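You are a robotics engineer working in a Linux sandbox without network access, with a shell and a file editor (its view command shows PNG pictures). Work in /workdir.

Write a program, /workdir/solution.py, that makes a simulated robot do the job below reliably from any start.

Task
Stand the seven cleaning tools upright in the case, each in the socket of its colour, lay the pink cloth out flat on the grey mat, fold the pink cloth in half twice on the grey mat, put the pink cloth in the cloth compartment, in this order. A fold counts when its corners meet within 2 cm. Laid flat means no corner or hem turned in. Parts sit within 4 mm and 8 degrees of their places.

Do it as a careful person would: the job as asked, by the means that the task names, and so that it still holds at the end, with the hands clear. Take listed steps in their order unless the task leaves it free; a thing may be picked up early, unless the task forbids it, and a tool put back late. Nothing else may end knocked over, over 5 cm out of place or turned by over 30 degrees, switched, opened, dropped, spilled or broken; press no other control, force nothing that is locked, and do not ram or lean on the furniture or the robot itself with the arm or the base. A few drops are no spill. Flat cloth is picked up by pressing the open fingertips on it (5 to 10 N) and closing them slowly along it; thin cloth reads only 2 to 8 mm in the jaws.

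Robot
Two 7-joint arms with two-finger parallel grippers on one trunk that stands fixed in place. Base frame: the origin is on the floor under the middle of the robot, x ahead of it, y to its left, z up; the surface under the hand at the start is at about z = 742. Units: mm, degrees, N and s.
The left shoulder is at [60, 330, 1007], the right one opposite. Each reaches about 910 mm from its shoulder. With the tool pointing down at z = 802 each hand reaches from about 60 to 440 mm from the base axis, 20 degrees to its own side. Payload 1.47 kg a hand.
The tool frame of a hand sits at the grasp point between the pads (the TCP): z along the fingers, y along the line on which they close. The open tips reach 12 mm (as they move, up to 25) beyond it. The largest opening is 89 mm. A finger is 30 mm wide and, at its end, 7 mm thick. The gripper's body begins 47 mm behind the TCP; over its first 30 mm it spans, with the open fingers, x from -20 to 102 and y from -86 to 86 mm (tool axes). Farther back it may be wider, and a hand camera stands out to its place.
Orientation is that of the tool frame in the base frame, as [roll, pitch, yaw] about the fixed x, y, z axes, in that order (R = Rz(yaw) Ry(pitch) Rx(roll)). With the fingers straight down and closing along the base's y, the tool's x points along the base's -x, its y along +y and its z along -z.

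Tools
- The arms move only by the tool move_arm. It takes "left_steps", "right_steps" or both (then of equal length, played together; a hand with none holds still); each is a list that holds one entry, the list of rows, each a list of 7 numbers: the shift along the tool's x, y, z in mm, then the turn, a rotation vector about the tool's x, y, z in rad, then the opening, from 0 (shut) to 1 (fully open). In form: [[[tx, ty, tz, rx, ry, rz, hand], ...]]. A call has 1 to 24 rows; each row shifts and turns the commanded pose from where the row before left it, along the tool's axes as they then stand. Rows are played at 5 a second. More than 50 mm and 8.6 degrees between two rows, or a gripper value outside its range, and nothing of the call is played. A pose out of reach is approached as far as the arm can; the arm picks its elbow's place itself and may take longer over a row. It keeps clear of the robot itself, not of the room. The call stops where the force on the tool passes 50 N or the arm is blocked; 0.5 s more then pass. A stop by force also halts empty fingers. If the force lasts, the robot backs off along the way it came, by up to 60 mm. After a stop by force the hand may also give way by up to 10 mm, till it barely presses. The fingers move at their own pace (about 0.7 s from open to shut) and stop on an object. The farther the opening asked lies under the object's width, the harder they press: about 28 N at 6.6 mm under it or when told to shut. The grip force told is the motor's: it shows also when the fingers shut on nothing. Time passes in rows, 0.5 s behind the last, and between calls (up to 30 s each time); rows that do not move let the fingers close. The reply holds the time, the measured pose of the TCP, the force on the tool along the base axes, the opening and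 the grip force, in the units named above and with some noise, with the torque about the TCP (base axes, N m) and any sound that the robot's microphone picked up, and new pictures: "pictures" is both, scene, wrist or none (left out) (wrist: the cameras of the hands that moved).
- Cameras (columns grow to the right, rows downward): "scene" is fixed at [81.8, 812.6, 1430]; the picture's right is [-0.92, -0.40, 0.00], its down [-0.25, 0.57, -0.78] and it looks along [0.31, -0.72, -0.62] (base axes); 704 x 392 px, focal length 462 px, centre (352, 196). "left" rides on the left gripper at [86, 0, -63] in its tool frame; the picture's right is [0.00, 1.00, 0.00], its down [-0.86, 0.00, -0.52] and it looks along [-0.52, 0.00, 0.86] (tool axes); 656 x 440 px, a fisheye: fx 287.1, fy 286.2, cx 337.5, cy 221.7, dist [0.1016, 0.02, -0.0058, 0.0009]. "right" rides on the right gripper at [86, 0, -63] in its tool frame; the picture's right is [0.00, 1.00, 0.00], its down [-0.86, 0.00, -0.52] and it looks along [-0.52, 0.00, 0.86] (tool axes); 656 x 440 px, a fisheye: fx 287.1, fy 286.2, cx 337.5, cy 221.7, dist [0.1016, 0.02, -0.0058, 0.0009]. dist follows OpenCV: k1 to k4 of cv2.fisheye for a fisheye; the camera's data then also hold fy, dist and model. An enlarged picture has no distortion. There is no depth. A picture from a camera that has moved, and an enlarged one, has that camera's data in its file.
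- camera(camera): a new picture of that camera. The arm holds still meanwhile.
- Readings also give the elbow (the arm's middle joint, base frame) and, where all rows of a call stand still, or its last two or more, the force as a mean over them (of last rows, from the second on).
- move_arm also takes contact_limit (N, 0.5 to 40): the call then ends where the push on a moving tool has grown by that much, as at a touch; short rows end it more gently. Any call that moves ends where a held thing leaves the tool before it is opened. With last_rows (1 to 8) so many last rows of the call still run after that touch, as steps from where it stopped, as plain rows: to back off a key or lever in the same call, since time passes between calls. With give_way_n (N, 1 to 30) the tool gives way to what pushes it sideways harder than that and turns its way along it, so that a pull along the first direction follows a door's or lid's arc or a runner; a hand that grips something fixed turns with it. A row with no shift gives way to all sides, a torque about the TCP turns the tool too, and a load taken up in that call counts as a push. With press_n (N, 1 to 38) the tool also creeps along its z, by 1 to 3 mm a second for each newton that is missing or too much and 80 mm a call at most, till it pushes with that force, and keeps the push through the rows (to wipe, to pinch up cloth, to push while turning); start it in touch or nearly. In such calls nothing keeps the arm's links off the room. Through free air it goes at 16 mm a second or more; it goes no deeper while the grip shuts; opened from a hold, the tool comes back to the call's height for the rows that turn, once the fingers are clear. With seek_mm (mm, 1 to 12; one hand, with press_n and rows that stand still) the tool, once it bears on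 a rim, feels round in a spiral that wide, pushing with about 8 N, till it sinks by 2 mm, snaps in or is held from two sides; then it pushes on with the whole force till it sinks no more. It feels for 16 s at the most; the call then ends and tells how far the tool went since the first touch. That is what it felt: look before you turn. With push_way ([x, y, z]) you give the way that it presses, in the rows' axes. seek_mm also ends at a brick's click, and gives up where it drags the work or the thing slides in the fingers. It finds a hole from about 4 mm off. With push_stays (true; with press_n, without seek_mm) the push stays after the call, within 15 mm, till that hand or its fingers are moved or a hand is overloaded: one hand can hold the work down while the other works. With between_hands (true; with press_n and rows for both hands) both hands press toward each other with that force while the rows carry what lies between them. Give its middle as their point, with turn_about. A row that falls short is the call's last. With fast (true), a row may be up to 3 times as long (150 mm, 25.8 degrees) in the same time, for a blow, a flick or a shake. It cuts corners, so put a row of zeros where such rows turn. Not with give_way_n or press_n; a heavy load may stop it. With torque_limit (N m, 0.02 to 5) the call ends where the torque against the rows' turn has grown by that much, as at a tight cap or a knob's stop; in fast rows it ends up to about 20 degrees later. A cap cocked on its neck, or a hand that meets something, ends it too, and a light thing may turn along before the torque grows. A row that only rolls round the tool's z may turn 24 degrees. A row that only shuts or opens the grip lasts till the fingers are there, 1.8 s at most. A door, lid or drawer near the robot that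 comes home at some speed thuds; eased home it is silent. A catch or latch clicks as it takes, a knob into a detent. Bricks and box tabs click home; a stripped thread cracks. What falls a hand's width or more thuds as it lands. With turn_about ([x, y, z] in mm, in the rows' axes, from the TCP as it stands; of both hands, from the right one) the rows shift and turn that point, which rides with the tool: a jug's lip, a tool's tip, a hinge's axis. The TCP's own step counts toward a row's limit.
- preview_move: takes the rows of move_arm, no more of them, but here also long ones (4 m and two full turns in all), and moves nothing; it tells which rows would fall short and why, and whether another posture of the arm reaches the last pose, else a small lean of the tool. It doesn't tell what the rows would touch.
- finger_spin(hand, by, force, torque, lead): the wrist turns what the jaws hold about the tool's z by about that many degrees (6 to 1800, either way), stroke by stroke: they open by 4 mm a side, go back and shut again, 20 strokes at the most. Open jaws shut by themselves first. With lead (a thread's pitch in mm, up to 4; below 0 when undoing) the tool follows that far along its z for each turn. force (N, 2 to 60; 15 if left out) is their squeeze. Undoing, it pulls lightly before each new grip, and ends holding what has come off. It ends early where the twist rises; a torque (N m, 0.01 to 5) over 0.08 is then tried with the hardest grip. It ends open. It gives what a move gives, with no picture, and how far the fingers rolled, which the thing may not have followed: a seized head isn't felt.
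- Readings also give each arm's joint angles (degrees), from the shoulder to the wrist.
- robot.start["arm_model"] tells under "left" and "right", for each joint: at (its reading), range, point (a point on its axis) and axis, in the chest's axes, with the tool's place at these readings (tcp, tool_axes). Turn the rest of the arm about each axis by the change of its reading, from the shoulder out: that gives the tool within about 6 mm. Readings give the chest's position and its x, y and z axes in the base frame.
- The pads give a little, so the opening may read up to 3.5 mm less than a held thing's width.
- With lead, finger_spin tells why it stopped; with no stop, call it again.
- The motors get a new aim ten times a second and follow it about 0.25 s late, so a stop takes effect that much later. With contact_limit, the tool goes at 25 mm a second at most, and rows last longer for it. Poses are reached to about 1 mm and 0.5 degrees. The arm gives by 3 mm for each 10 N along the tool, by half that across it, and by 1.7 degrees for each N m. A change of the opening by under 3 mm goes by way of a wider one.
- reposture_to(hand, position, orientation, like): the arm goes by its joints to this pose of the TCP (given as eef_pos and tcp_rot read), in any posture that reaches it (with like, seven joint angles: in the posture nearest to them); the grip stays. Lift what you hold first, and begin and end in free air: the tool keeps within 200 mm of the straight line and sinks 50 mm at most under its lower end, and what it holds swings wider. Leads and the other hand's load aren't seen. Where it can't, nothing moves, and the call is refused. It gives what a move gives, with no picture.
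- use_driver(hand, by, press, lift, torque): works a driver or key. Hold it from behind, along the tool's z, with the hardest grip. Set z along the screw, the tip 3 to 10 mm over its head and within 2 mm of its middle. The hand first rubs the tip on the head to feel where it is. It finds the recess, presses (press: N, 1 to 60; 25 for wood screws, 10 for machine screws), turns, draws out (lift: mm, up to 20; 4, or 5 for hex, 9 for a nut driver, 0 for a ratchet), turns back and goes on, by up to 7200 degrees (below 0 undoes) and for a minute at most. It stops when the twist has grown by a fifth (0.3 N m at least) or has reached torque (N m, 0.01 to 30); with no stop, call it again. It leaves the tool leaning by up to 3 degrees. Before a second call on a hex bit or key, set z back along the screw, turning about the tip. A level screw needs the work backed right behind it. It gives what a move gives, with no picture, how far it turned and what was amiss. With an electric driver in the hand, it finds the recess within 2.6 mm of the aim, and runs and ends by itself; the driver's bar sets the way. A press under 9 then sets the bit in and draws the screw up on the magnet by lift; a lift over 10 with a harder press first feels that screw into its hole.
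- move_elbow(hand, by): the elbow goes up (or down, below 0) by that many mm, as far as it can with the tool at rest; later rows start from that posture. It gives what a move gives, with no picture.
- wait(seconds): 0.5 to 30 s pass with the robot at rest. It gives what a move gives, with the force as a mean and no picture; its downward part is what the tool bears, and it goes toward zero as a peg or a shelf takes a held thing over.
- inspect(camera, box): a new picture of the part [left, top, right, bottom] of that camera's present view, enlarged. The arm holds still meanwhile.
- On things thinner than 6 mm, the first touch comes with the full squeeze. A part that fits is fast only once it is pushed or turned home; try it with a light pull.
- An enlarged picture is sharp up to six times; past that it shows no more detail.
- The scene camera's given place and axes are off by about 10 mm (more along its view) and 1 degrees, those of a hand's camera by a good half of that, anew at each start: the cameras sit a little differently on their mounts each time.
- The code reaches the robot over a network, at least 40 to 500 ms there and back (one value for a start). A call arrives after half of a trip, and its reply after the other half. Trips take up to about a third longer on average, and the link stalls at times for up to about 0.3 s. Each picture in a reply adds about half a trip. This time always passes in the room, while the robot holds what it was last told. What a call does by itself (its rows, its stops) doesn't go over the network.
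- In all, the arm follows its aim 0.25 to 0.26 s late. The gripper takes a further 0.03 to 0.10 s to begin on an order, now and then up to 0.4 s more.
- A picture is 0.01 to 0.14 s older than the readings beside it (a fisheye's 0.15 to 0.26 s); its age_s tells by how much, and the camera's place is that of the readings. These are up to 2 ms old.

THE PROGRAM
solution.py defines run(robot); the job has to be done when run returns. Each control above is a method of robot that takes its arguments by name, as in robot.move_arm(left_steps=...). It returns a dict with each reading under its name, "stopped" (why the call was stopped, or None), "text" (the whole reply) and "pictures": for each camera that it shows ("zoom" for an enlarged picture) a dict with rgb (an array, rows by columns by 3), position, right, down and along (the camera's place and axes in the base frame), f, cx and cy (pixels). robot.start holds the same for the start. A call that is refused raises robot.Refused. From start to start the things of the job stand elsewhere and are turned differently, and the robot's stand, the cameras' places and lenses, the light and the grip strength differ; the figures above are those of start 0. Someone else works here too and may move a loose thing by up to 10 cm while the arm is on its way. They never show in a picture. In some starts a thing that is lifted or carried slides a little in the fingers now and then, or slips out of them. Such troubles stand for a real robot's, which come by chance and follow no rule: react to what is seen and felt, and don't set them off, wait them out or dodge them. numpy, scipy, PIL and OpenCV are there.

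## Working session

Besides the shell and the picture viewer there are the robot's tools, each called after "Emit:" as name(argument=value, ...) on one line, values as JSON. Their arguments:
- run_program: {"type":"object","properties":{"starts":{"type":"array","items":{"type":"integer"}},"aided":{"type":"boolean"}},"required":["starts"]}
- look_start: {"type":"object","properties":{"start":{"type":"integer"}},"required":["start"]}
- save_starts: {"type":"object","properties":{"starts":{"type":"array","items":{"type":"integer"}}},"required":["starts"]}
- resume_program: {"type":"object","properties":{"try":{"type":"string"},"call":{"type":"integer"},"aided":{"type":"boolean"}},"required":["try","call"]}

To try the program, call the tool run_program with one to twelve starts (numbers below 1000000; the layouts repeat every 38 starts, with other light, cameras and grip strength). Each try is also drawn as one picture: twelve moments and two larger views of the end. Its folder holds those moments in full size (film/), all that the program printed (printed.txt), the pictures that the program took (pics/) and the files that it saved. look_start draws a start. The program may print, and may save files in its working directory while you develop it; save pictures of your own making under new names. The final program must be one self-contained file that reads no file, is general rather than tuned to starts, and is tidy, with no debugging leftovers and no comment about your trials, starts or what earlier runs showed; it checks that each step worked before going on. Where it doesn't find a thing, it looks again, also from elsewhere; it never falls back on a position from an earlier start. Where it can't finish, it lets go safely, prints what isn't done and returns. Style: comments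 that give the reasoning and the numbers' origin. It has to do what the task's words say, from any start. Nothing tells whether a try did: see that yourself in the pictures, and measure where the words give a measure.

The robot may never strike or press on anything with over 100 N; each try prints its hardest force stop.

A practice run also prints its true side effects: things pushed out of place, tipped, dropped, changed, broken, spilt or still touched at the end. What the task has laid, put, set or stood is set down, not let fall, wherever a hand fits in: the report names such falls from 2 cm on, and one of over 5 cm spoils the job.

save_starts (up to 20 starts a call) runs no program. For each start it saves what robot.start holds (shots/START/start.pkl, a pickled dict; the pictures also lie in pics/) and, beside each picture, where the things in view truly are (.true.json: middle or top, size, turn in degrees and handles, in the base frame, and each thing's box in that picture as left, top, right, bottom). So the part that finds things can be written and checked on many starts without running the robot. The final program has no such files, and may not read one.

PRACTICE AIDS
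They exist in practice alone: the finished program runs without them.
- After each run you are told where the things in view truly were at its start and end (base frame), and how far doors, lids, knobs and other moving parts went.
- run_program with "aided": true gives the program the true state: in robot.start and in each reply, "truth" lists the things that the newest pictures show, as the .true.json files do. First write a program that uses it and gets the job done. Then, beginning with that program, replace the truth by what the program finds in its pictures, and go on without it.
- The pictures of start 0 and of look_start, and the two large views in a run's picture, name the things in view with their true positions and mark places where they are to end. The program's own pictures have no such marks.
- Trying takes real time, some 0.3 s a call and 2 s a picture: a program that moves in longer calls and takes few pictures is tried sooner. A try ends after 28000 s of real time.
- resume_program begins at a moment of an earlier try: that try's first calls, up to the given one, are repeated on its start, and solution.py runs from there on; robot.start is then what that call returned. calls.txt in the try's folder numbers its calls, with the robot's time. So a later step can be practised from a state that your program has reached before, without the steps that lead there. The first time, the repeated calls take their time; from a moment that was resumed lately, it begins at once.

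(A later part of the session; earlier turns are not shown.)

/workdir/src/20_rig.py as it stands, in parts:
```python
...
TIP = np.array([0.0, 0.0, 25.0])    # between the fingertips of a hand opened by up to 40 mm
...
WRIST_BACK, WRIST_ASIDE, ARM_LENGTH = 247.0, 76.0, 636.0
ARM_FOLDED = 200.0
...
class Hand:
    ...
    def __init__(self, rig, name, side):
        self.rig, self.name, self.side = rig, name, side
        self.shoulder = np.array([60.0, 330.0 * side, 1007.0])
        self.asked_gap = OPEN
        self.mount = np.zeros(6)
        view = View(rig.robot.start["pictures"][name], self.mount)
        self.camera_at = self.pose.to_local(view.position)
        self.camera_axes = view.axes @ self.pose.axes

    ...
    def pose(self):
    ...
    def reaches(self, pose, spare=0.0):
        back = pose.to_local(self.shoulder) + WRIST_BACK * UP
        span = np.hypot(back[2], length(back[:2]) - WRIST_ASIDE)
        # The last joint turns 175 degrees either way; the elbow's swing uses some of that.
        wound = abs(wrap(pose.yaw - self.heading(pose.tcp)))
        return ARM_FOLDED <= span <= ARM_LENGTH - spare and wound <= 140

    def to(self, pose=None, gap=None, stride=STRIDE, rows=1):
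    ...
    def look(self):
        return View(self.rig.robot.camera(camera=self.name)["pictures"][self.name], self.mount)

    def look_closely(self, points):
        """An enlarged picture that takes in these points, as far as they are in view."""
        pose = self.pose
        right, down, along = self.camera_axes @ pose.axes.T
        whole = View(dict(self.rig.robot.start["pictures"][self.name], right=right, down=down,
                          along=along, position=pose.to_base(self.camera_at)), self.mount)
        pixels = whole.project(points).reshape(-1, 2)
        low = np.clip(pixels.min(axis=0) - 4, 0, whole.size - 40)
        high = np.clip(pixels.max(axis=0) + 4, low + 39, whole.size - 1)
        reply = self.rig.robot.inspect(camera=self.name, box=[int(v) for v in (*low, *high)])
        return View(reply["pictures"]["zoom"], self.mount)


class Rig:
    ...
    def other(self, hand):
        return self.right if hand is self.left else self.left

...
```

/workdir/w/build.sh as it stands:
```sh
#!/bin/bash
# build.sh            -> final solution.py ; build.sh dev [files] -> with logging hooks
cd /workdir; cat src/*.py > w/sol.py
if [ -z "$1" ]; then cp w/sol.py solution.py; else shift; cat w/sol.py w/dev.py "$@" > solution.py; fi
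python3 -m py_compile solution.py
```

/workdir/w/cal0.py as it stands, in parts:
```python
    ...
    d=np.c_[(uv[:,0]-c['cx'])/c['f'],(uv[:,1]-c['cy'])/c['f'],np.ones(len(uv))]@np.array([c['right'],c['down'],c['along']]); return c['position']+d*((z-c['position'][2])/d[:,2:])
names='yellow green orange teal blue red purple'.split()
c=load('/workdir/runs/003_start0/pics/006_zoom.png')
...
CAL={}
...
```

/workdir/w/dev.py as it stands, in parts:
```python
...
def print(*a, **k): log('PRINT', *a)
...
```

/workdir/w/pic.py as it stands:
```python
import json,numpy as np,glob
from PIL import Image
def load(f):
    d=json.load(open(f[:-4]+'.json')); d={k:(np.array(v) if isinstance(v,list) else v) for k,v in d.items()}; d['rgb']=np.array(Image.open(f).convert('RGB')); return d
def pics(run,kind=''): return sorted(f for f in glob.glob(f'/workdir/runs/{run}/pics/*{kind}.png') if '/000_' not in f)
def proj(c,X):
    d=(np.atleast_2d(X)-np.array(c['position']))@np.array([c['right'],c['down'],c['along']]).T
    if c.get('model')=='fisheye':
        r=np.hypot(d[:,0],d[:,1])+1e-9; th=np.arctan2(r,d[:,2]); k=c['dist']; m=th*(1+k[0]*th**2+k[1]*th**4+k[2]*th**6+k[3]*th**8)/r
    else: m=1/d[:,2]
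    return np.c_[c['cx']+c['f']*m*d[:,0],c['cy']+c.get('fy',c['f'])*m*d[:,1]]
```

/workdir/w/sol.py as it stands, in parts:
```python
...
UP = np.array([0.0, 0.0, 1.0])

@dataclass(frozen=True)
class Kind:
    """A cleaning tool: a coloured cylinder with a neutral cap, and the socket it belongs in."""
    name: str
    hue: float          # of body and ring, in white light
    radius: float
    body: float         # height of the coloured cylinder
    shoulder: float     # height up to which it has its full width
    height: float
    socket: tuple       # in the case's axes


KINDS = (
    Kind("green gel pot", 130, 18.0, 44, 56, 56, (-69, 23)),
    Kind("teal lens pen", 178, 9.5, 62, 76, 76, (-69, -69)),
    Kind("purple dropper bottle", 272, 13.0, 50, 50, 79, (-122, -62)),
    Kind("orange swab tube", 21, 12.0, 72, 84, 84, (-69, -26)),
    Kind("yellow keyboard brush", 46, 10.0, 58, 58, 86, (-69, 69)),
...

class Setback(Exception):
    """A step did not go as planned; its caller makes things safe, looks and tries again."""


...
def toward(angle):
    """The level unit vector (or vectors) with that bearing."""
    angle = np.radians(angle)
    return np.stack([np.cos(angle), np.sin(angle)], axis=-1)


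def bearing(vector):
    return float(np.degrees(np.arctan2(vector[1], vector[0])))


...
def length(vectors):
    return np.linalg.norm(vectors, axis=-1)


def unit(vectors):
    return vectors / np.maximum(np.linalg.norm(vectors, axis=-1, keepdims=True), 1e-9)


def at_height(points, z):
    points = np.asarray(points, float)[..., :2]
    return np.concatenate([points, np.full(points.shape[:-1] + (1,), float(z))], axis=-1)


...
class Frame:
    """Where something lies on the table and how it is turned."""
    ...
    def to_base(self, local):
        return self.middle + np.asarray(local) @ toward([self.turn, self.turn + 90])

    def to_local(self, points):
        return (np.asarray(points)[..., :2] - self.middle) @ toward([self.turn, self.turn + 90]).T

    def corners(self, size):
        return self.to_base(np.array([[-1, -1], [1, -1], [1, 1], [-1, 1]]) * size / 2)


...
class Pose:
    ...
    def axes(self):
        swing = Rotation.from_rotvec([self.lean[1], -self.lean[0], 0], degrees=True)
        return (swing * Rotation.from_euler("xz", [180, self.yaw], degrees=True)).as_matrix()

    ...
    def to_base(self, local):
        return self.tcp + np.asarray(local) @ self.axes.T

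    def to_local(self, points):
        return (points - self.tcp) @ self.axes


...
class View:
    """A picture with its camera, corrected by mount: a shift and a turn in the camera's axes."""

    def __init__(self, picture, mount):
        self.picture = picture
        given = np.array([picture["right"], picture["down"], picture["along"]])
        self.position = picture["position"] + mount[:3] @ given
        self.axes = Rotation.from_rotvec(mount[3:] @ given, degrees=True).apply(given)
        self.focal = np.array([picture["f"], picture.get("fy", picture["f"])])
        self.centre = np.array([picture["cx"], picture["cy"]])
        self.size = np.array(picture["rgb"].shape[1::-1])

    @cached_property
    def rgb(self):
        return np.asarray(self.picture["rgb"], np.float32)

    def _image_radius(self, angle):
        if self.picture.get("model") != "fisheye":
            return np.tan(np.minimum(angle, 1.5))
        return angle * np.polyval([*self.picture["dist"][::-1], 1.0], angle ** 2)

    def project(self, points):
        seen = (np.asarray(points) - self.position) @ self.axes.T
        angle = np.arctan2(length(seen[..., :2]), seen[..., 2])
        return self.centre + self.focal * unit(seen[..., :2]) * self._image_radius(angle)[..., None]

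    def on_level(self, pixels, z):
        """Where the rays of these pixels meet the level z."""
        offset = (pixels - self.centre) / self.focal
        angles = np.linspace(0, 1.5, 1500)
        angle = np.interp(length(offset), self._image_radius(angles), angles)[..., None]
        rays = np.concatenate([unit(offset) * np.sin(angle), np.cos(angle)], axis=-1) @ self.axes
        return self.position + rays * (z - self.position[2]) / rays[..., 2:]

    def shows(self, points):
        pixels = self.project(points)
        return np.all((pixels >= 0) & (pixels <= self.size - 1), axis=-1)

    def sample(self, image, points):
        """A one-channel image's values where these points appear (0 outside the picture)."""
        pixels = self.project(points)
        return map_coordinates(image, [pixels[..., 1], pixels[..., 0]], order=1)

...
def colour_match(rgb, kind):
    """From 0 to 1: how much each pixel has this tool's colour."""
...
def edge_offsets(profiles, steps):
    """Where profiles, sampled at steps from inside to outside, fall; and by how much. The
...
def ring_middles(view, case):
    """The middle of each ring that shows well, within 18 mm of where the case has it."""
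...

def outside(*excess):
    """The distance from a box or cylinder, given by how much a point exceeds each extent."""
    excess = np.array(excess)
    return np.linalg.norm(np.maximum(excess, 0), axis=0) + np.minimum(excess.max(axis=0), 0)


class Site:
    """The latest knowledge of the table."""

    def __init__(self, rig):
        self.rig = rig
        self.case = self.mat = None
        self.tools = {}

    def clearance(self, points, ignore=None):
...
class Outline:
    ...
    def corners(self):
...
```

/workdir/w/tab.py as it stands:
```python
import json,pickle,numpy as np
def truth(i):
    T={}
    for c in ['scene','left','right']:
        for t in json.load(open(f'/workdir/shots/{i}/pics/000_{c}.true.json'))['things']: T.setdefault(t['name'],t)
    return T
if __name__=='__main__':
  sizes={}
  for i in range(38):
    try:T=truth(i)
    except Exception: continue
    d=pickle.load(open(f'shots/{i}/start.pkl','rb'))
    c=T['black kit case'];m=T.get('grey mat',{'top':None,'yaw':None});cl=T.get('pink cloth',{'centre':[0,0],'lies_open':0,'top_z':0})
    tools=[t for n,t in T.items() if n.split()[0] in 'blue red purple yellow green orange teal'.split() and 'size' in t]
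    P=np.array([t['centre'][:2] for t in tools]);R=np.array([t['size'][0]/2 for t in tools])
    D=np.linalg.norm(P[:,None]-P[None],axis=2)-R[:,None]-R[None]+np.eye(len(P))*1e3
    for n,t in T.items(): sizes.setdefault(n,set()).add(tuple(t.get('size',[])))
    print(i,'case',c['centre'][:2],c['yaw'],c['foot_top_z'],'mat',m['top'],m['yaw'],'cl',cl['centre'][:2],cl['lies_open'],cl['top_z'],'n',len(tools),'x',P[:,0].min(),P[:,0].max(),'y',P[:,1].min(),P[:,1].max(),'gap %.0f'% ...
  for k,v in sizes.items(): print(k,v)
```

```bash
cd /workdir && python3 - <<'E'
import sys; sys.path.insert(0,'w')
from tab import *
import sol
P=[];C=[];D=[]
for i in range(38):
    T=truth(i)
    p=np.array([T[k.name]['centre'][:2] for k in sol.KINDS if k.name in T]); d=np.linalg.norm(p-[60,330],axis=1); D.append((i,int(d.min()),int(d.max())))
    if 'grey mat' not in T: continue
    m=np.array(T['grey mat']['top'][:2]);P+=list(p-m)
    c=T['black kit case']; C+=list(sol.Frame(np.array(c['centre'][:2]),c['yaw']).corners(sol.CASE_SIZE)-m)
print(np.percentile(P,[0,10,50,90,100],axis=0).T); print(np.percentile(C,[0,100],axis=0).T); print(D)
import pickle
d=pickle.load(open('shots/5/start.pkl','rb')); v=sol.View(d['pictures']['left'],np.zeros(6)); print(v.on_level(np.array([[563,96.],[4,120],[110,333],[340,357]]),740)[:,:2]-truth(5)['grey mat']['top'][:2])
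E
```

```text
[[-202.  -166.  -114.   -25.2  116. ]
 [  41.   210.   401.   591.2  618. ]]
[[-112.13790414  316.63221373]
 [ 169.11605076  712.61783278]]
[(0, 202, 385), (1, 318, 496), (2, 340, 464), (3, 384, 560), (4, 374, 574), (5, 358, 515), (6, 319, 518), (7, 328, 474), (8, 353, 480), (9, 311, 419), (10, 359, 469), (11, 412, 516), (12, 298, 504), (13, 148, 424), (14, 366, 541), (15, 335, 485), (16, 451, 615), (17, 335, 532), (18, 247, 371), (19, 286, 401), (20, 281, 430), (21, 337, 585), (22, 412, 555), (23, 303, 536), (24, 410, 618), (25, 407, 546), (26, 372, 425), (27, 424, 522), (28, 292, 462), (29, 278, 507), (30, 325, 563), (31, 395, 602), (32, 366, 504), (33, 280, 566), (34, 276, 503), (35, 375, 507), (36, 383, 584), (37, 382, 594)]
[[-213.1814788   647.72101404]
 [-211.71000654 -167.37078326]
 [ 283.47704078 -177.14211454]
 [ 306.53700742  364.27473148]]
```

```bash
cd /workdir && python3 - <<'E'
import re
s=open('src/10_base.py').read()
a=s.index('KINDS = ('); b=s.index('class Setback')
s=s[:a]+'''KINDS = (       # in packing order: those held lowest go first, while there is most room
    Kind("green gel pot", 129, 18.0, 40, 56, 18.0, 56, (-69, 23)),
    Kind("purple dropper bottle", 268, 13.0, 50, 50, 8.0, 79, (-122, -62)),
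    Kind("yellow keyboard brush", 42, 10.0, 58, 58, 9.0, 86, (-69, 69)),
    Kind("blue screen spray", 222, 16.0, 70, 70, 8.0, 97, (-122, 62)),
    Kind("teal lens pen", 181, 9.5, 62, 76, 9.5, 76, (-69, -69)),
    Kind("orange swab tube", 19, 12.0, 70, 84, 12.0, 84, (-69, -26)),
    Kind("red air duster", 2, 17.0, 78, 78, 8.0, 105, (-122, 0)),
)


'''+s[b:]
s=s.replace('''    height: float
    socket''','''    neck: float         # radius above that
    height: float
    socket''')
s=s.replace('''    """A picture with its camera, corrected by mount: a shift and a turn in the camera's axes."""

    def __init__(self, picture, mount):
        self.picture = picture
''','''    """A picture with its camera, corrected by mount (a shift and a turn in the camera's axes)
    and by white (the colour in which it shows a neutral surface)."""

    def __init__(self, picture, mount, white=1.0):
        self.picture, self.white = picture, white
''').replace('return np.asarray(self.picture["rgb"], np.float32)','return (np.asarray(self.picture["rgb"]) / self.white).astype(np.float32)')
open('src/10_base.py','w').write(s)

s=open('src/20_rig.py').read()
s=s.replace("        self.mount = np.zeros(6)\n","        self.mount, self.white = np.zeros(6), np.ones(3)\n")
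s=s.replace('[self.name], self.mount)\n\n    def look_closely','[self.name], self.mount, self.white)\n\n    def look_closely').replace('["zoom"], self.mount)','["zoom"], self.mount, self.white)')
s=s.replace('''        return ARM_FOLDED <= span <= ARM_LENGTH - spare and wound <= 140
''','''        # With the hand in line with the forearm the wrist would have to flip, so keep it bent.
        # The raised elbow makes the forearm up to 55 degrees steeper than the arm as a whole.
        bend = (np.degrees(np.arctan2(length(back[:2]) - WRIST_ASIDE, -back[2]))
                - np.interp(span, [200, 400, 600, 650], [62, 55, 28, 10]))
        return ARM_FOLDED <= span <= ARM_LENGTH - spare and wound <= 140 and bend >= 12
''').replace('up to 55 degrees','up to 62 degrees')
open('src/20_rig.py','w').write(s)
E
cat > src/32_toolsee.py <<'E'
# ------------------------------------------------------------------------------------------
# Seeing the tools
# ------------------------------------------------------------------------------------------
@dataclass(frozen=True)
class Tool:
    """Where a tool is. With arrays for foot and axis it stands for many guesses at once."""
    kind: Kind
    foot: np.ndarray        # the middle of its underside
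    axis: np.ndarray

    @property
    def upright(self):
        return self.axis[2] > 0.9

    def at(self, height):
        return self.foot + height * self.axis

    def carried(self, start, end):
        """Where it is once the hand that holds it has gone from one pose to the other."""
        return Tool(self.kind, end.to_base(start.to_local(self.foot)), end.axes @ start.axes.T @ self.axis)

    def distance(self, points):
        kind, offsets = self.kind, points - self.foot
        along = offsets @ self.axis
        aside = length(offsets - along[:, None] * self.axis)
        # Caps jut out by half a millimetre, and the cone on a shoulder is up to 10 mm high.
        return np.minimum(outside(aside - kind.radius - 0.5, -along, along - min(kind.shoulder + 6, kind.height)),
                          outside(aside - kind.neck, -along, along - kind.height))

    def surface(self, eye, heights, angles, beyond=0.0):
        """Points on its side (or that far beyond), at angles from the line that faces the eye."""
        across = unit(np.cross(self.axis, eye - self.foot))
        frame = np.stack(np.broadcast_arrays(np.cross(across, self.axis), across, self.axis), axis=-2)
        local = [[*(self.kind.radius + beyond) * toward(angle), height]
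                 for height in heights for angle in angles]
        return self.foot[..., None, :] + np.array(local) @ frame

    def hull(self, beyond=0.0):
        heights = np.linspace(-beyond, self.kind.height + beyond, 9)
        return self.surface(np.zeros(3), heights, range(0, 360, 30), beyond)

    def likeness(self, view, match, lowest=0.0):
        """From 0 to 1: how well the colour in a picture fills this body, and ends at its edges."""
        body, eye = self.kind.body, view.position
        heights = np.linspace(lowest + 5, body - 5, 6)

        def colour(*where):
            return view.sample(match, self.surface(eye, *where)).mean(axis=-1)

        spill = (2 * colour(heights, (-90, 90), 4) + colour([lowest - 9], (-25, 0, 25))
                 + colour([body + 10], (-25, 0, 25))) / 4
        # Seen from its end, the side is too narrow to tell anything.
        side_on = length(np.cross(unit(eye - self.at(body / 2)), self.axis))
        return np.maximum(colour(heights, (-45, 0, 45)) - 1.5 * spill, 0) * np.clip(side_on / 0.15 - 1, 0, 1)

    def border(self, eye, beyond=0.0):
        """Points on the edge of its coloured part as the eye sees it, or that far outside."""
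        body, arc = self.kind.body, np.linspace(-60, 60, 17)
        grazing = np.degrees(np.arccos(self.kind.radius / max(length(np.cross(eye - self.foot, self.axis)), 30)))
        return np.concatenate([self.surface(eye, np.linspace(4, body - 4, 14), (-grazing, grazing), beyond),
                               self.surface(eye, [0.5 - beyond], arc), self.surface(eye, [body + beyond], arc)])


def tint(rgb, kind):
    """How much of this tool's colour each pixel holds; it blends evenly across a blurred edge."""
    pure = cv2.cvtColor(np.float32([[[kind.hue, 1, 1]]]), cv2.COLOR_HSV2RGB)[0, 0]
    return rgb @ unit(pure - pure.mean())


def fit_tool(view, place, spans):
    """The tool's exact pose in a close picture, or None if it is not there. place(x) gives the
    pose for some numbers x, which are searched within spans of zero (each in about mm)."""
    kind = place(np.zeros(len(spans))).kind
    match, strength, eye = colour_match(view.rgb, kind), tint(view.rgb, kind), view.position
    guesses = list(itertools.product(*(np.linspace(-span, span, 2 * int(span / 3) + 1) for span in spans)))
    tools = [place(np.array(x)) for x in guesses]
    scores = Tool(kind, np.array([t.foot for t in tools]), np.array([t.axis for t in tools])).likeness(view, match)
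    x = np.array(guesses)[scores >= scores.max() - 0.03].mean(axis=0)
    for reach in (5.0, 3.0, 1.5, 1.5):
        points = place(x).border(eye)
        sight, outward = unit(eye - points), place(x).border(eye, 1.0) - points
        outward = unit(outward - sight * np.sum(outward * sight, axis=1, keepdims=True))
        steps = np.linspace(-reach, reach, 31)
        lines = points[:, None] + steps[:, None] * outward[:, None]
        offsets, fall = edge_offsets(view.sample(match, lines), steps)
        if reach < 2:
            offsets, _ = edge_offsets(view.sample(strength, lines), steps)
        clear = fall > 0.5
        rays = unit(points + offsets[:, None] * outward - eye)[clear]

        def misses(x):
            offset = place(x).border(eye)[clear] - eye
            return np.sum((offset - rays * length(offset)[:, None]) * outward[clear], axis=1)

        x = least_squares(lambda x: np.r_[misses(x), 0.02 * x], x, loss="soft_l1", f_scale=0.15).x
    return place(x) if np.sum(np.abs(misses(x)) < 0.6) >= 0.3 * len(points) else None


def refit_tool(view, tool):
    """A tool that stands or lies where it was, give or take a centimetre, or None."""
    if tool.upright:
        return fit_tool(view, lambda x: Tool(tool.kind, tool.foot + [*x, 0], UP), (12, 12))
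    half = tool.kind.body / 2

    def place(x):
        axis = at_height(toward(bearing(tool.axis) + 2 * x[2]), 0)
        return Tool(tool.kind, tool.at(half) + [x[0], x[1], 0] - half * axis, axis)

    return fit_tool(view, place, (12, 12, 6))


def refit_held(view, tool, pose):
    """A held tool as it really sits: between flat pads it can only slide and pivot."""
    pivot = (pose.to_base(TIP) - tool.foot) @ tool.axis

    def place(x):
        axis = Rotation.from_rotvec(1.5 * x[2] * pose.axes[:, 1], degrees=True).apply(tool.axis)
        return Tool(tool.kind, tool.at(pivot) + pose.axes @ [x[0], x[3], x[1]] - pivot * axis, axis)

    return fit_tool(view, place, (9, 15, 9, 0))


E
python3 - <<'E'
s=open('/workdir/src/35_site.py').read()
a=s.index('def outside'); b=s.index('class Site')
out=s[a:b]; s=s[:a]+s[b:]
open('/workdir/src/35_site.py','w').write(s)
s=open('/workdir/src/10_base.py').read()
s=s.replace('@dataclass(frozen=True)\nclass Frame',out+'@dataclass(frozen=True)\nclass Frame')
open('/workdir/src/10_base.py','w').write(s)
E
cat > w/t2.py <<'E'
import sys,time; sys.path.insert(0,'/workdir/w')
from cal0 import CAL,load,pics,truth
from sol import *
np.set_printoptions(precision=2,suppress=True,linewidth=200)
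for s in (1,6,34):
    T=truth(s); V=[View(load(f),CAL[s][:6],np.array([1.04,1,.95])) for f in pics(f'007_start{s}')[22:36]]
    for k in KINDS:
        c=np.array(T[k.name]['centre']); out=[]
        for v in V:
            if v.shows(c):
                t0=time.time(); t=refit_tool(v,Tool(k,at_height(c+[5,-4,0],740),UP))
                out.append(('z' if v.size[1]>500 else '')+('-' if t is None else '%.1f,%.1f(%.1f)'%(*(t.foot-c)[:2],t.likeness(v,colour_match(v.rgb,k)))))
        print(s,k.name[:6],*out)
print(time.time()-t0)
E
w/build.sh && python3 w/t2.py
```

```text
1 green  -0.5,5.5(0.9) -1.5,4.5(0.8) 1.6,8.8(0.9) - z- -1.5,1.4(0.8) z-1.2,0.9(0.7) 1.3,1.2(0.7)
1 purple -0.8,1.1(0.6) z0.1,0.5(0.5) -0.7,0.5(0.8) -9.1,7.7(0.6) z- - - - -
1 yellow 1.6,2.9(1.0) 1.4,2.6(1.0) 2.0,4.1(1.0) -0.2,0.8(1.0) z-0.2,0.4(1.0) -0.6,1.2(0.6) z-1.1,0.4(0.6) 1.1,0.2(0.9) z- -
1 blue s -0.1,1.7(0.7) z0.5,0.5(0.7) -0.1,0.3(0.9) z0.3,-0.2(0.8) 1.1,1.9(0.6) z1.5,1.8(0.6) -0.5,-2.2(1.0) - -1.7,-7.0(0.6) -1.1,-5.5(0.7)
1 teal l - - -1.9,5.7(0.5) -2.3,0.2(1.0) z-2.0,-0.3(1.0) -5.4,0.8(1.0) -1.2,-0.4(1.0) z-0.9,-0.6(1.0) -0.8,0.8(0.9) z-0.5,0.2(1.0)
1 orange -1.0,5.2(1.0) -1.2,4.0(1.0) -0.4,6.6(1.0) -1.7,1.8(1.0) z-1.7,1.0(1.0) -3.8,1.8(1.0) -0.4,1.1(1.0) z-0.4,0.6(1.0) 0.2,1.6(0.9)
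1 red ai -1.7,3.0(0.9) z- -1.1,1.0(1.0) z-0.1,0.3(0.9) -0.2,1.9(0.7) -0.8,-0.9(0.5) - -0.0,-1.9(1.0) 0.7,-0.9(0.9)
6 green  -0.6,2.5(0.8) -2.4,-1.2(0.7) -0.9,2.7(0.9) -1.6,2.2(0.9) -3.0,-1.0(0.9) z-3.0,-1.3(0.9) -0.9,3.3(0.9) -
6 purple - - - z-2.8,0.2(0.4) -3.3,-0.1(0.6) -2.9,2.7(1.0) -9.3,4.0(0.7) z- -3.0,0.4(1.0)
6 yellow 0.7,0.3(1.0) -1.9,1.7(1.0) -0.0,0.1(0.8) -1.5,0.3(1.0) z-1.7,-0.1(1.0) - -0.6,-0.1(1.0) -2.0,-0.2(1.0)
6 blue s -3.1,1.3(0.9) z-4.5,1.0(0.9) -3.7,1.1(0.9) - -2.4,-0.4(0.5) -4.8,-5.5(0.8)
6 teal l - -2.2,-0.4(1.0) z-1.8,-0.4(1.0) -0.7,-0.3(0.9) -1.9,-0.3(0.8) -2.3,0.6(1.0) -1.2,0.1(0.9) -1.9,-0.7(0.9) z-1.7,-1.0(1.0)
6 orange -1.0,1.0(0.9) -3.0,2.0(0.4) -2.1,0.7(0.6) z-2.9,0.4(0.6) -2.4,0.5(0.9) - -2.1,0.6(1.0) z-2.7,0.1(1.0) -3.3,0.0(0.7)
6 red ai -1.8,3.3(1.0) -3.0,-0.4(1.0) z-2.2,-0.4(1.0) -1.1,3.6(1.0) -2.5,4.2(1.0) -5.0,-0.6(0.9) z-5.6,-1.3(0.9) -0.6,2.7(1.0) -2.5,0.6(0.8)
34 green  -2.1,1.4(0.8) z-0.8,0.2(0.9) - 1.5,5.2(0.9) - -1.7,-0.4(0.9) z-1.3,-0.7(0.8) 1.6,5.2(0.9) 1.6,3.7(0.8)
34 purple - -1.1,-2.4(0.9) -8.4,7.5(0.6) z0.7,0.9(0.3) -1.7,-2.0(1.0) -2.0,-1.8(1.0) -2.7,10.8(0.5) z- -1.0,-0.9(0.4)
34 yellow -0.9,0.6(1.0) z-1.0,-0.3(1.0) -0.7,-1.0(1.0) z- 1.1,1.9(1.0) -0.8,-0.2(1.0) z-0.7,-0.7(1.0) -1.3,-0.7(1.0) z-1.3,-1.3(1.0) 1.8,1.3(1.0) 1.3,1.0(1.0)
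34 blue s -1.3,0.8(1.0) z-0.2,0.1(1.0) 3.0,4.0(0.8) - -
34 teal l -2.9,1.9(1.0) -2.0,-0.7(1.0) -0.8,3.2(0.9) z-0.5,2.8(0.9) - - 2.3,3.2(0.7) -0.4,1.1(0.9) z-0.2,1.1(0.9)
34 orange - -1.5,-2.0(1.0) -0.8,1.0(1.0) z-0.8,0.6(1.0) -3.7,-2.4(0.7) -1.3,-3.6(0.8) 0.2,1.1(1.0) z-0.3,0.8(1.0) -0.9,-0.6(0.9)
34 red ai -1.2,2.1(1.0) -2.4,0.1(1.0) z-0.2,0.1(0.9) 0.3,3.2(0.7) -1.9,1.2(1.0) z-0.7,0.4(1.0) -1.7,0.8(1.0) z-1.1,0.1(0.8) 0.8,3.4(0.9) -0.8,5.6(1.0)
0.07052016258239746
```

```bash
cd /workdir && python3 w/cal0.py | grep rms; python3 - <<'E'
import pickle
for s in (0,1,6,34):
    p=pickle.load(open(f'shots/{s}/start.pkl','rb'))['pictures']['left']; print({k:v for k,v in p.items() if k not in('rgb','right','down','along')})
E
cat runs/007_start6/pics/$(ls runs/007_start6/pics | grep zoom.json | head -1); cat > w/t3.py <<'E'
import sys,time; sys.path.insert(0,'/workdir/w')
from cal0 import CAL,load,pics,truth
from sol import *
np.set_printoptions(precision=2,suppress=True,linewidth=200)
for s in (1,6,34):
    T=truth(s); C=T['black kit case']; case=Frame(np.array(C['centre'][:2]),C['yaw'])
    for f in pics(f'007_start{s}')[:12]+pics(f'007_start{s}')[22:36]:
        v=View(load(f),CAL[s][:6]); r=ring_middles(v,case)
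        if len(r)>2: print(s,f[-12:-4],v.project(at_height(case.to_base([-95,0]),770)).round(),len(r),np.mean([r[k]-CAL[s][12:26].reshape(7,2)['yellow green orange teal blue red purple'.split().index(k.name.split()[0])] for k in r],axis=0),end=' | ')
    print()
E
python3 w/t3.py
```

```text
1 [7, 7, 7, 7, 7, 7, 7, 7, 7, 7, 7] rms 0.2668568392490555 [  1.33  -1.2  -10.75   0.01   0.12  -0.16] [ 1.74  2.18 -7.94 -0.33  0.02 -0.07] z 768.3552823997612 axes same 0.00010000000000000286
6 [7, 7, 7, 7, 7, 7, 4, 7, 7, 7, 6] rms 0.49281406542564804 [-2.11  2.98 -7.55  0.51  0.03 -0.04] [ 0.01 -2.18  4.56  0.41 -0.3   0.94] z 770.4398095998814 axes same 0.00020000000000000573
34 [7, 7, 7, 7, 7, 7, 7, 7, 7, 7, 7] rms 0.24067088033701062 [  5.05   4.06 -11.21  -0.1   -0.15  -0.31] [ 3.98  2.14 -4.68 -0.21 -0.31 -0.02] z 770.291864566228 axes same 0.0
{'position': array([ 353.6,  232.6, 1144.6]), 'f': 287.1, 'cx': 337.5, 'cy': 221.7, 'fy': 286.2, 'dist': array([ 0.1016,  0.02  , -0.0058,  0.0009]), 'model': 'fisheye', 'age_s': 0.199}
{'position': array([ 309.1,  243.4, 1124. ]), 'f': 287.1, 'cx': 337.5, 'cy': 221.7, 'fy': 286.2, 'dist': array([ 0.1016,  0.02  , -0.0058,  0.0009]), 'model': 'fisheye', 'age_s': 0.213}
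{'position': array([ 351.8,  450.8, 1083.7]), 'f': 287.1, 'cx': 337.5, 'cy': 221.7, 'fy': 286.2, 'dist': array([ 0.1016,  0.02  , -0.0058,  0.0009]), 'model': 'fisheye', 'age_s': 0.177}
{'position': array([ 325. ,  214.2, 1126.5]), 'f': 287.1, 'cx': 337.5, 'cy': 221.7, 'fy': 286.2, 'dist': array([ 0.1016,  0.02  , -0.0058,  0.0009]), 'model': 'fisheye', 'age_s': 0.211}
{"position": [582.6, 393.0, 1027.2], "right": [-0.0004, -1.0, 0.0046], "down": [-0.9939, 0.0008, 0.1098], "along": [-0.1098, -0.0046, -0.9939], "f": 716.6, "cx": 329.3, "cy": 344.2, "age_s": 0.197}1 008_left [337. 229.] 7 [0.79 0.33] | 1 009_zoom [316. 348.] 7 [ 0.24 -0.16] | 1 012_left [333. 174.] 7 [-0.45  0.75] | 1 013_zoom [298. 415.] 7 [-0.03  0.22] | 1 017_left [339. 179.] 7 [ 0.55 -1.22] | 1 018_zoom [282. 415.] 7 [ 0.1  -0.77] | 1 021_left [335. 226.] 7 [0.08 0.51] | 1 022_zoom [338. 310.] 7 [-0.74 -0.15] | 1 024_left [333. 228.] 7 [0.21 0.54] | 1 025_zoom [319. 341.] 7 [0.11 0.05] | 1 028_left [337. 224.] 7 [0.56 0.15] | 1 029_zoom [299. 345.] 7 [-0.43  0.07] | 1 054_left [147. 119.] 7 [ 0.9  -0.03] | 1 057_left [257.  59.] 7 [1.07 0.03] | 1 061_left [ 75. 167.] 7 [ 0.92 -0.04] | 1 065_left [537. 197.] 7 [1.25 0.41] | 1 068_left [512. 262.] 7 [ 0.87 -0.02] | 1 072_left [613. 159.] 7 [1.04 1.02] | 1 075_left [578.  35.] 4 [1.06 1.02] | 
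6 008_left [338. 222.] 7 [0.54 0.59] | 6 009_zoom [330. 347.] 7 [0.14 0.22] | 6 012_left [337. 172.] 7 [-0.7   1.01] | 6 013_zoom [310. 408.] 7 [-0.23  0.58] | 6 017_left [342. 176.] 7 [-0.33 -0.25] | 6 018_zoom [292. 411.] 7 [-0.78  0.15] | 6 021_left [339. 223.] 7 [0.59 1.15] | 6 022_zoom [345. 304.] 7 [-0.33  0.42] | 6 024_left [337. 222.] 7 [-0.29  0.41] | 6 025_zoom [330. 335.] 7 [-0.43  0.04] | 6 028_left [340. 223.] 7 [ 0.97 -0.28] | 6 029_zoom [309. 344.] 7 [ 0.01 -0.33] | 6 058_left [568. 179.] 7 [-1.68  1.39] | 6 061_left [ 63. 209.] 6 [-0.04 -2.35] | 6 065_left [145.  70.] 7 [-0.71 -0.89] | 6 069_left [532. 242.] 7 [-1.02  2.18] | 6 072_left [ 34. 150.] 6 [-0.39 -1.68] | 6 076_left [527.  14.] 4 [-1.39  0.11] | 
34 008_left [332. 222.] 7 [0.63 0.47] | 34 009_zoom [323. 332.] 7 [ 0.15 -0.05] | 34 012_left [329. 170.] 7 [-0.35  0.14] | 34 013_zoom [356. 393.] 7 [ 0.15 -0.39] | 34 017_left [337. 168.] 7 [ 0.87 -0.57] | 34 018_zoom [348. 407.] 7 [ 0.44 -0.04] | 34 021_left [335. 221.] 7 [0.59 0.51] | 34 022_zoom [305. 295.] 7 [-0.13 -0.22] | 34 024_left [330. 223.] 7 [0.28 0.19] | 34 025_zoom [314. 326.] 7 [ 0.03 -0.14] | 34 028_left [337. 221.] 7 [1.48 0.05] | 34 029_zoom [305. 312.] 7 [ 0.5  -0.01] | 34 054_left [528. 306.] 6 [0.67 1.38] | 34 058_left [616. 167.] 6 [ 0.04 -0.76] | 34 061_left [227. 122.] 7 [1.02 0.5 ] | 34 065_left [563. 184.] 7 [-0.13 -0.76] | 34 068_left [587. 273.] 7 [-0.46  0.05] | 34 072_left [138. 124.] 7 [1.03 0.12] | 34 075_left [372. -16.] 3 [ 0.7  -0.14] | 
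```

```bash
cd /workdir && cat > w/t3.py <<'E'
import sys,time; sys.path.insert(0,'/workdir/w')
from cal0 import CAL,load,pics,truth
from sol import *
np.set_printoptions(precision=2,suppress=True,linewidth=200)
for s in (1,6,34):
    T=truth(s); C=T['black kit case']; case=Frame(np.array(C['centre'][:2]),C['yaw']); obs=[]
    for f in pics(f'007_start{s}')[:12]+pics(f'007_start{s}')[22:36]:
        v=View(load(f),CAL[s][:6]); r=ring_middles(v,case)
        if len(r)>2: obs.append((v.picture,list(r),v.project(at_height(list(r.values()),770))))
    def res(x):
        out=[]
        for p,ks,px in obs:
            v=View(p,x[:6]); P=at_height(Frame(case.middle+x[6:8],case.turn+x[8]).to_base([k.socket for k in ks]),770+x[15])
            seen=(P-v.position)@v.axes.T; a=np.arctan2(length(seen[:,:2]),seen[:,2])[:,None]; a=unit(seen[:,:2])*a*(1+x[10]/100+x[13]/100*a**2+np.array([0,x[14]/100]))+x[11:13]/287
            q=v.centre+x[9]+v.focal*unit(a)*v._image_radius(length(a))[:,None]
            out.append(((q-px)/v.focal*length(seen)[:,None]).ravel())
        return np.concatenate(out)
    print(s,C['centre'],C['yaw'])
    for free in ([],[9],[9,10],[9,10,11,12],[9,10,11,12,13],[9,10,11,12,13,14,15]):
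        idx=list(range(9))+free
        def full(y): x=np.zeros(16); x[idx]=y; return x
        f=least_squares(lambda y:res(full(y)),np.zeros(len(idx))); print('  %.3f'%f.fun.std(),f.x)
E
python3 w/t3.py
```

```text
1 [655.0, 244.0, 755.0] -17.0
  0.271 [ 1.57  0.55 -9.84  0.3   0.12 -0.07  0.32  0.28 -0.31]
  0.168 [ 1.51  0.13 -9.85  0.32  0.03 -0.09  0.31  0.32 -0.29 -0.73]
  0.166 [ 1.52  0.11 -9.48  0.32  0.02 -0.1   0.32  0.32 -0.29 -0.73 -0.12]
  0.160 [ 1.61  0.27 -9.55  0.25  0.26 -0.08  0.32  0.3  -0.3  -0.76 -0.1   1.29  0.5 ]
  0.160 [ 1.61  0.31 -9.4   0.25  0.26 -0.08  0.31  0.3  -0.3  -0.76 -0.18  1.25  0.54  0.06]
  0.129 [ 1.58 -0.46 -9.69  0.08  0.09 -0.1   0.49  0.34 -0.28 -0.73  0.09  0.39  0.75 -0.09 -0.03 -0.6 ]
6 [642.0, 361.0, 755.0] -20.0
  0.293 [-2.73  2.63 -9.15  0.3   0.18 -0.2  -1.75 -0.32 -0.48]
  0.184 [-2.75  2.17 -9.16  0.32  0.08 -0.21 -1.75 -0.3  -0.47 -0.75]
  0.183 [-2.79  2.17 -8.89  0.32  0.08 -0.21 -1.75 -0.3  -0.47 -0.75 -0.08]
  0.183 [-2.78  2.22 -8.92  0.3   0.1  -0.21 -1.75 -0.31 -0.47 -0.76 -0.08  0.07  0.16]
  0.183 [-2.76  2.24 -8.83  0.3   0.1  -0.21 -1.75 -0.31 -0.47 -0.76 -0.13  0.08  0.18  0.04]
  0.135 [-2.77  1.27 -9.28  0.01  0.06 -0.22 -1.51 -0.28 -0.46 -0.74  0.24 -0.15  0.85 -0.15  0.02 -0.79]
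34 [567.0, 186.0, 755.0] 16.0
  0.289 [  5.04   3.07 -10.79  -0.3   -0.05  -0.37   0.74  -0.94   0.11]
  0.169 [  5.12   2.8  -10.74  -0.24  -0.18  -0.42   0.71  -0.88   0.15  -0.79]
  0.164 [  5.28   2.83 -10.19  -0.23  -0.21  -0.42   0.72  -0.87   0.15  -0.78  -0.19]
  0.159 [  5.3    3.01 -10.25  -0.37   0.    -0.39   0.73  -0.89   0.14  -0.8   -0.17   1.09   0.87]
  0.156 [  5.27   3.07 -10.08  -0.38  -0.    -0.39   0.72  -0.9    0.13  -0.79  -0.29   1.04   0.96   0.1 ]
  0.145 [  5.21   2.86 -10.12  -0.41  -0.19  -0.42   0.77  -0.85   0.16  -0.77  -0.14   0.01   0.93   0.01  -0.13  -0.29]
```

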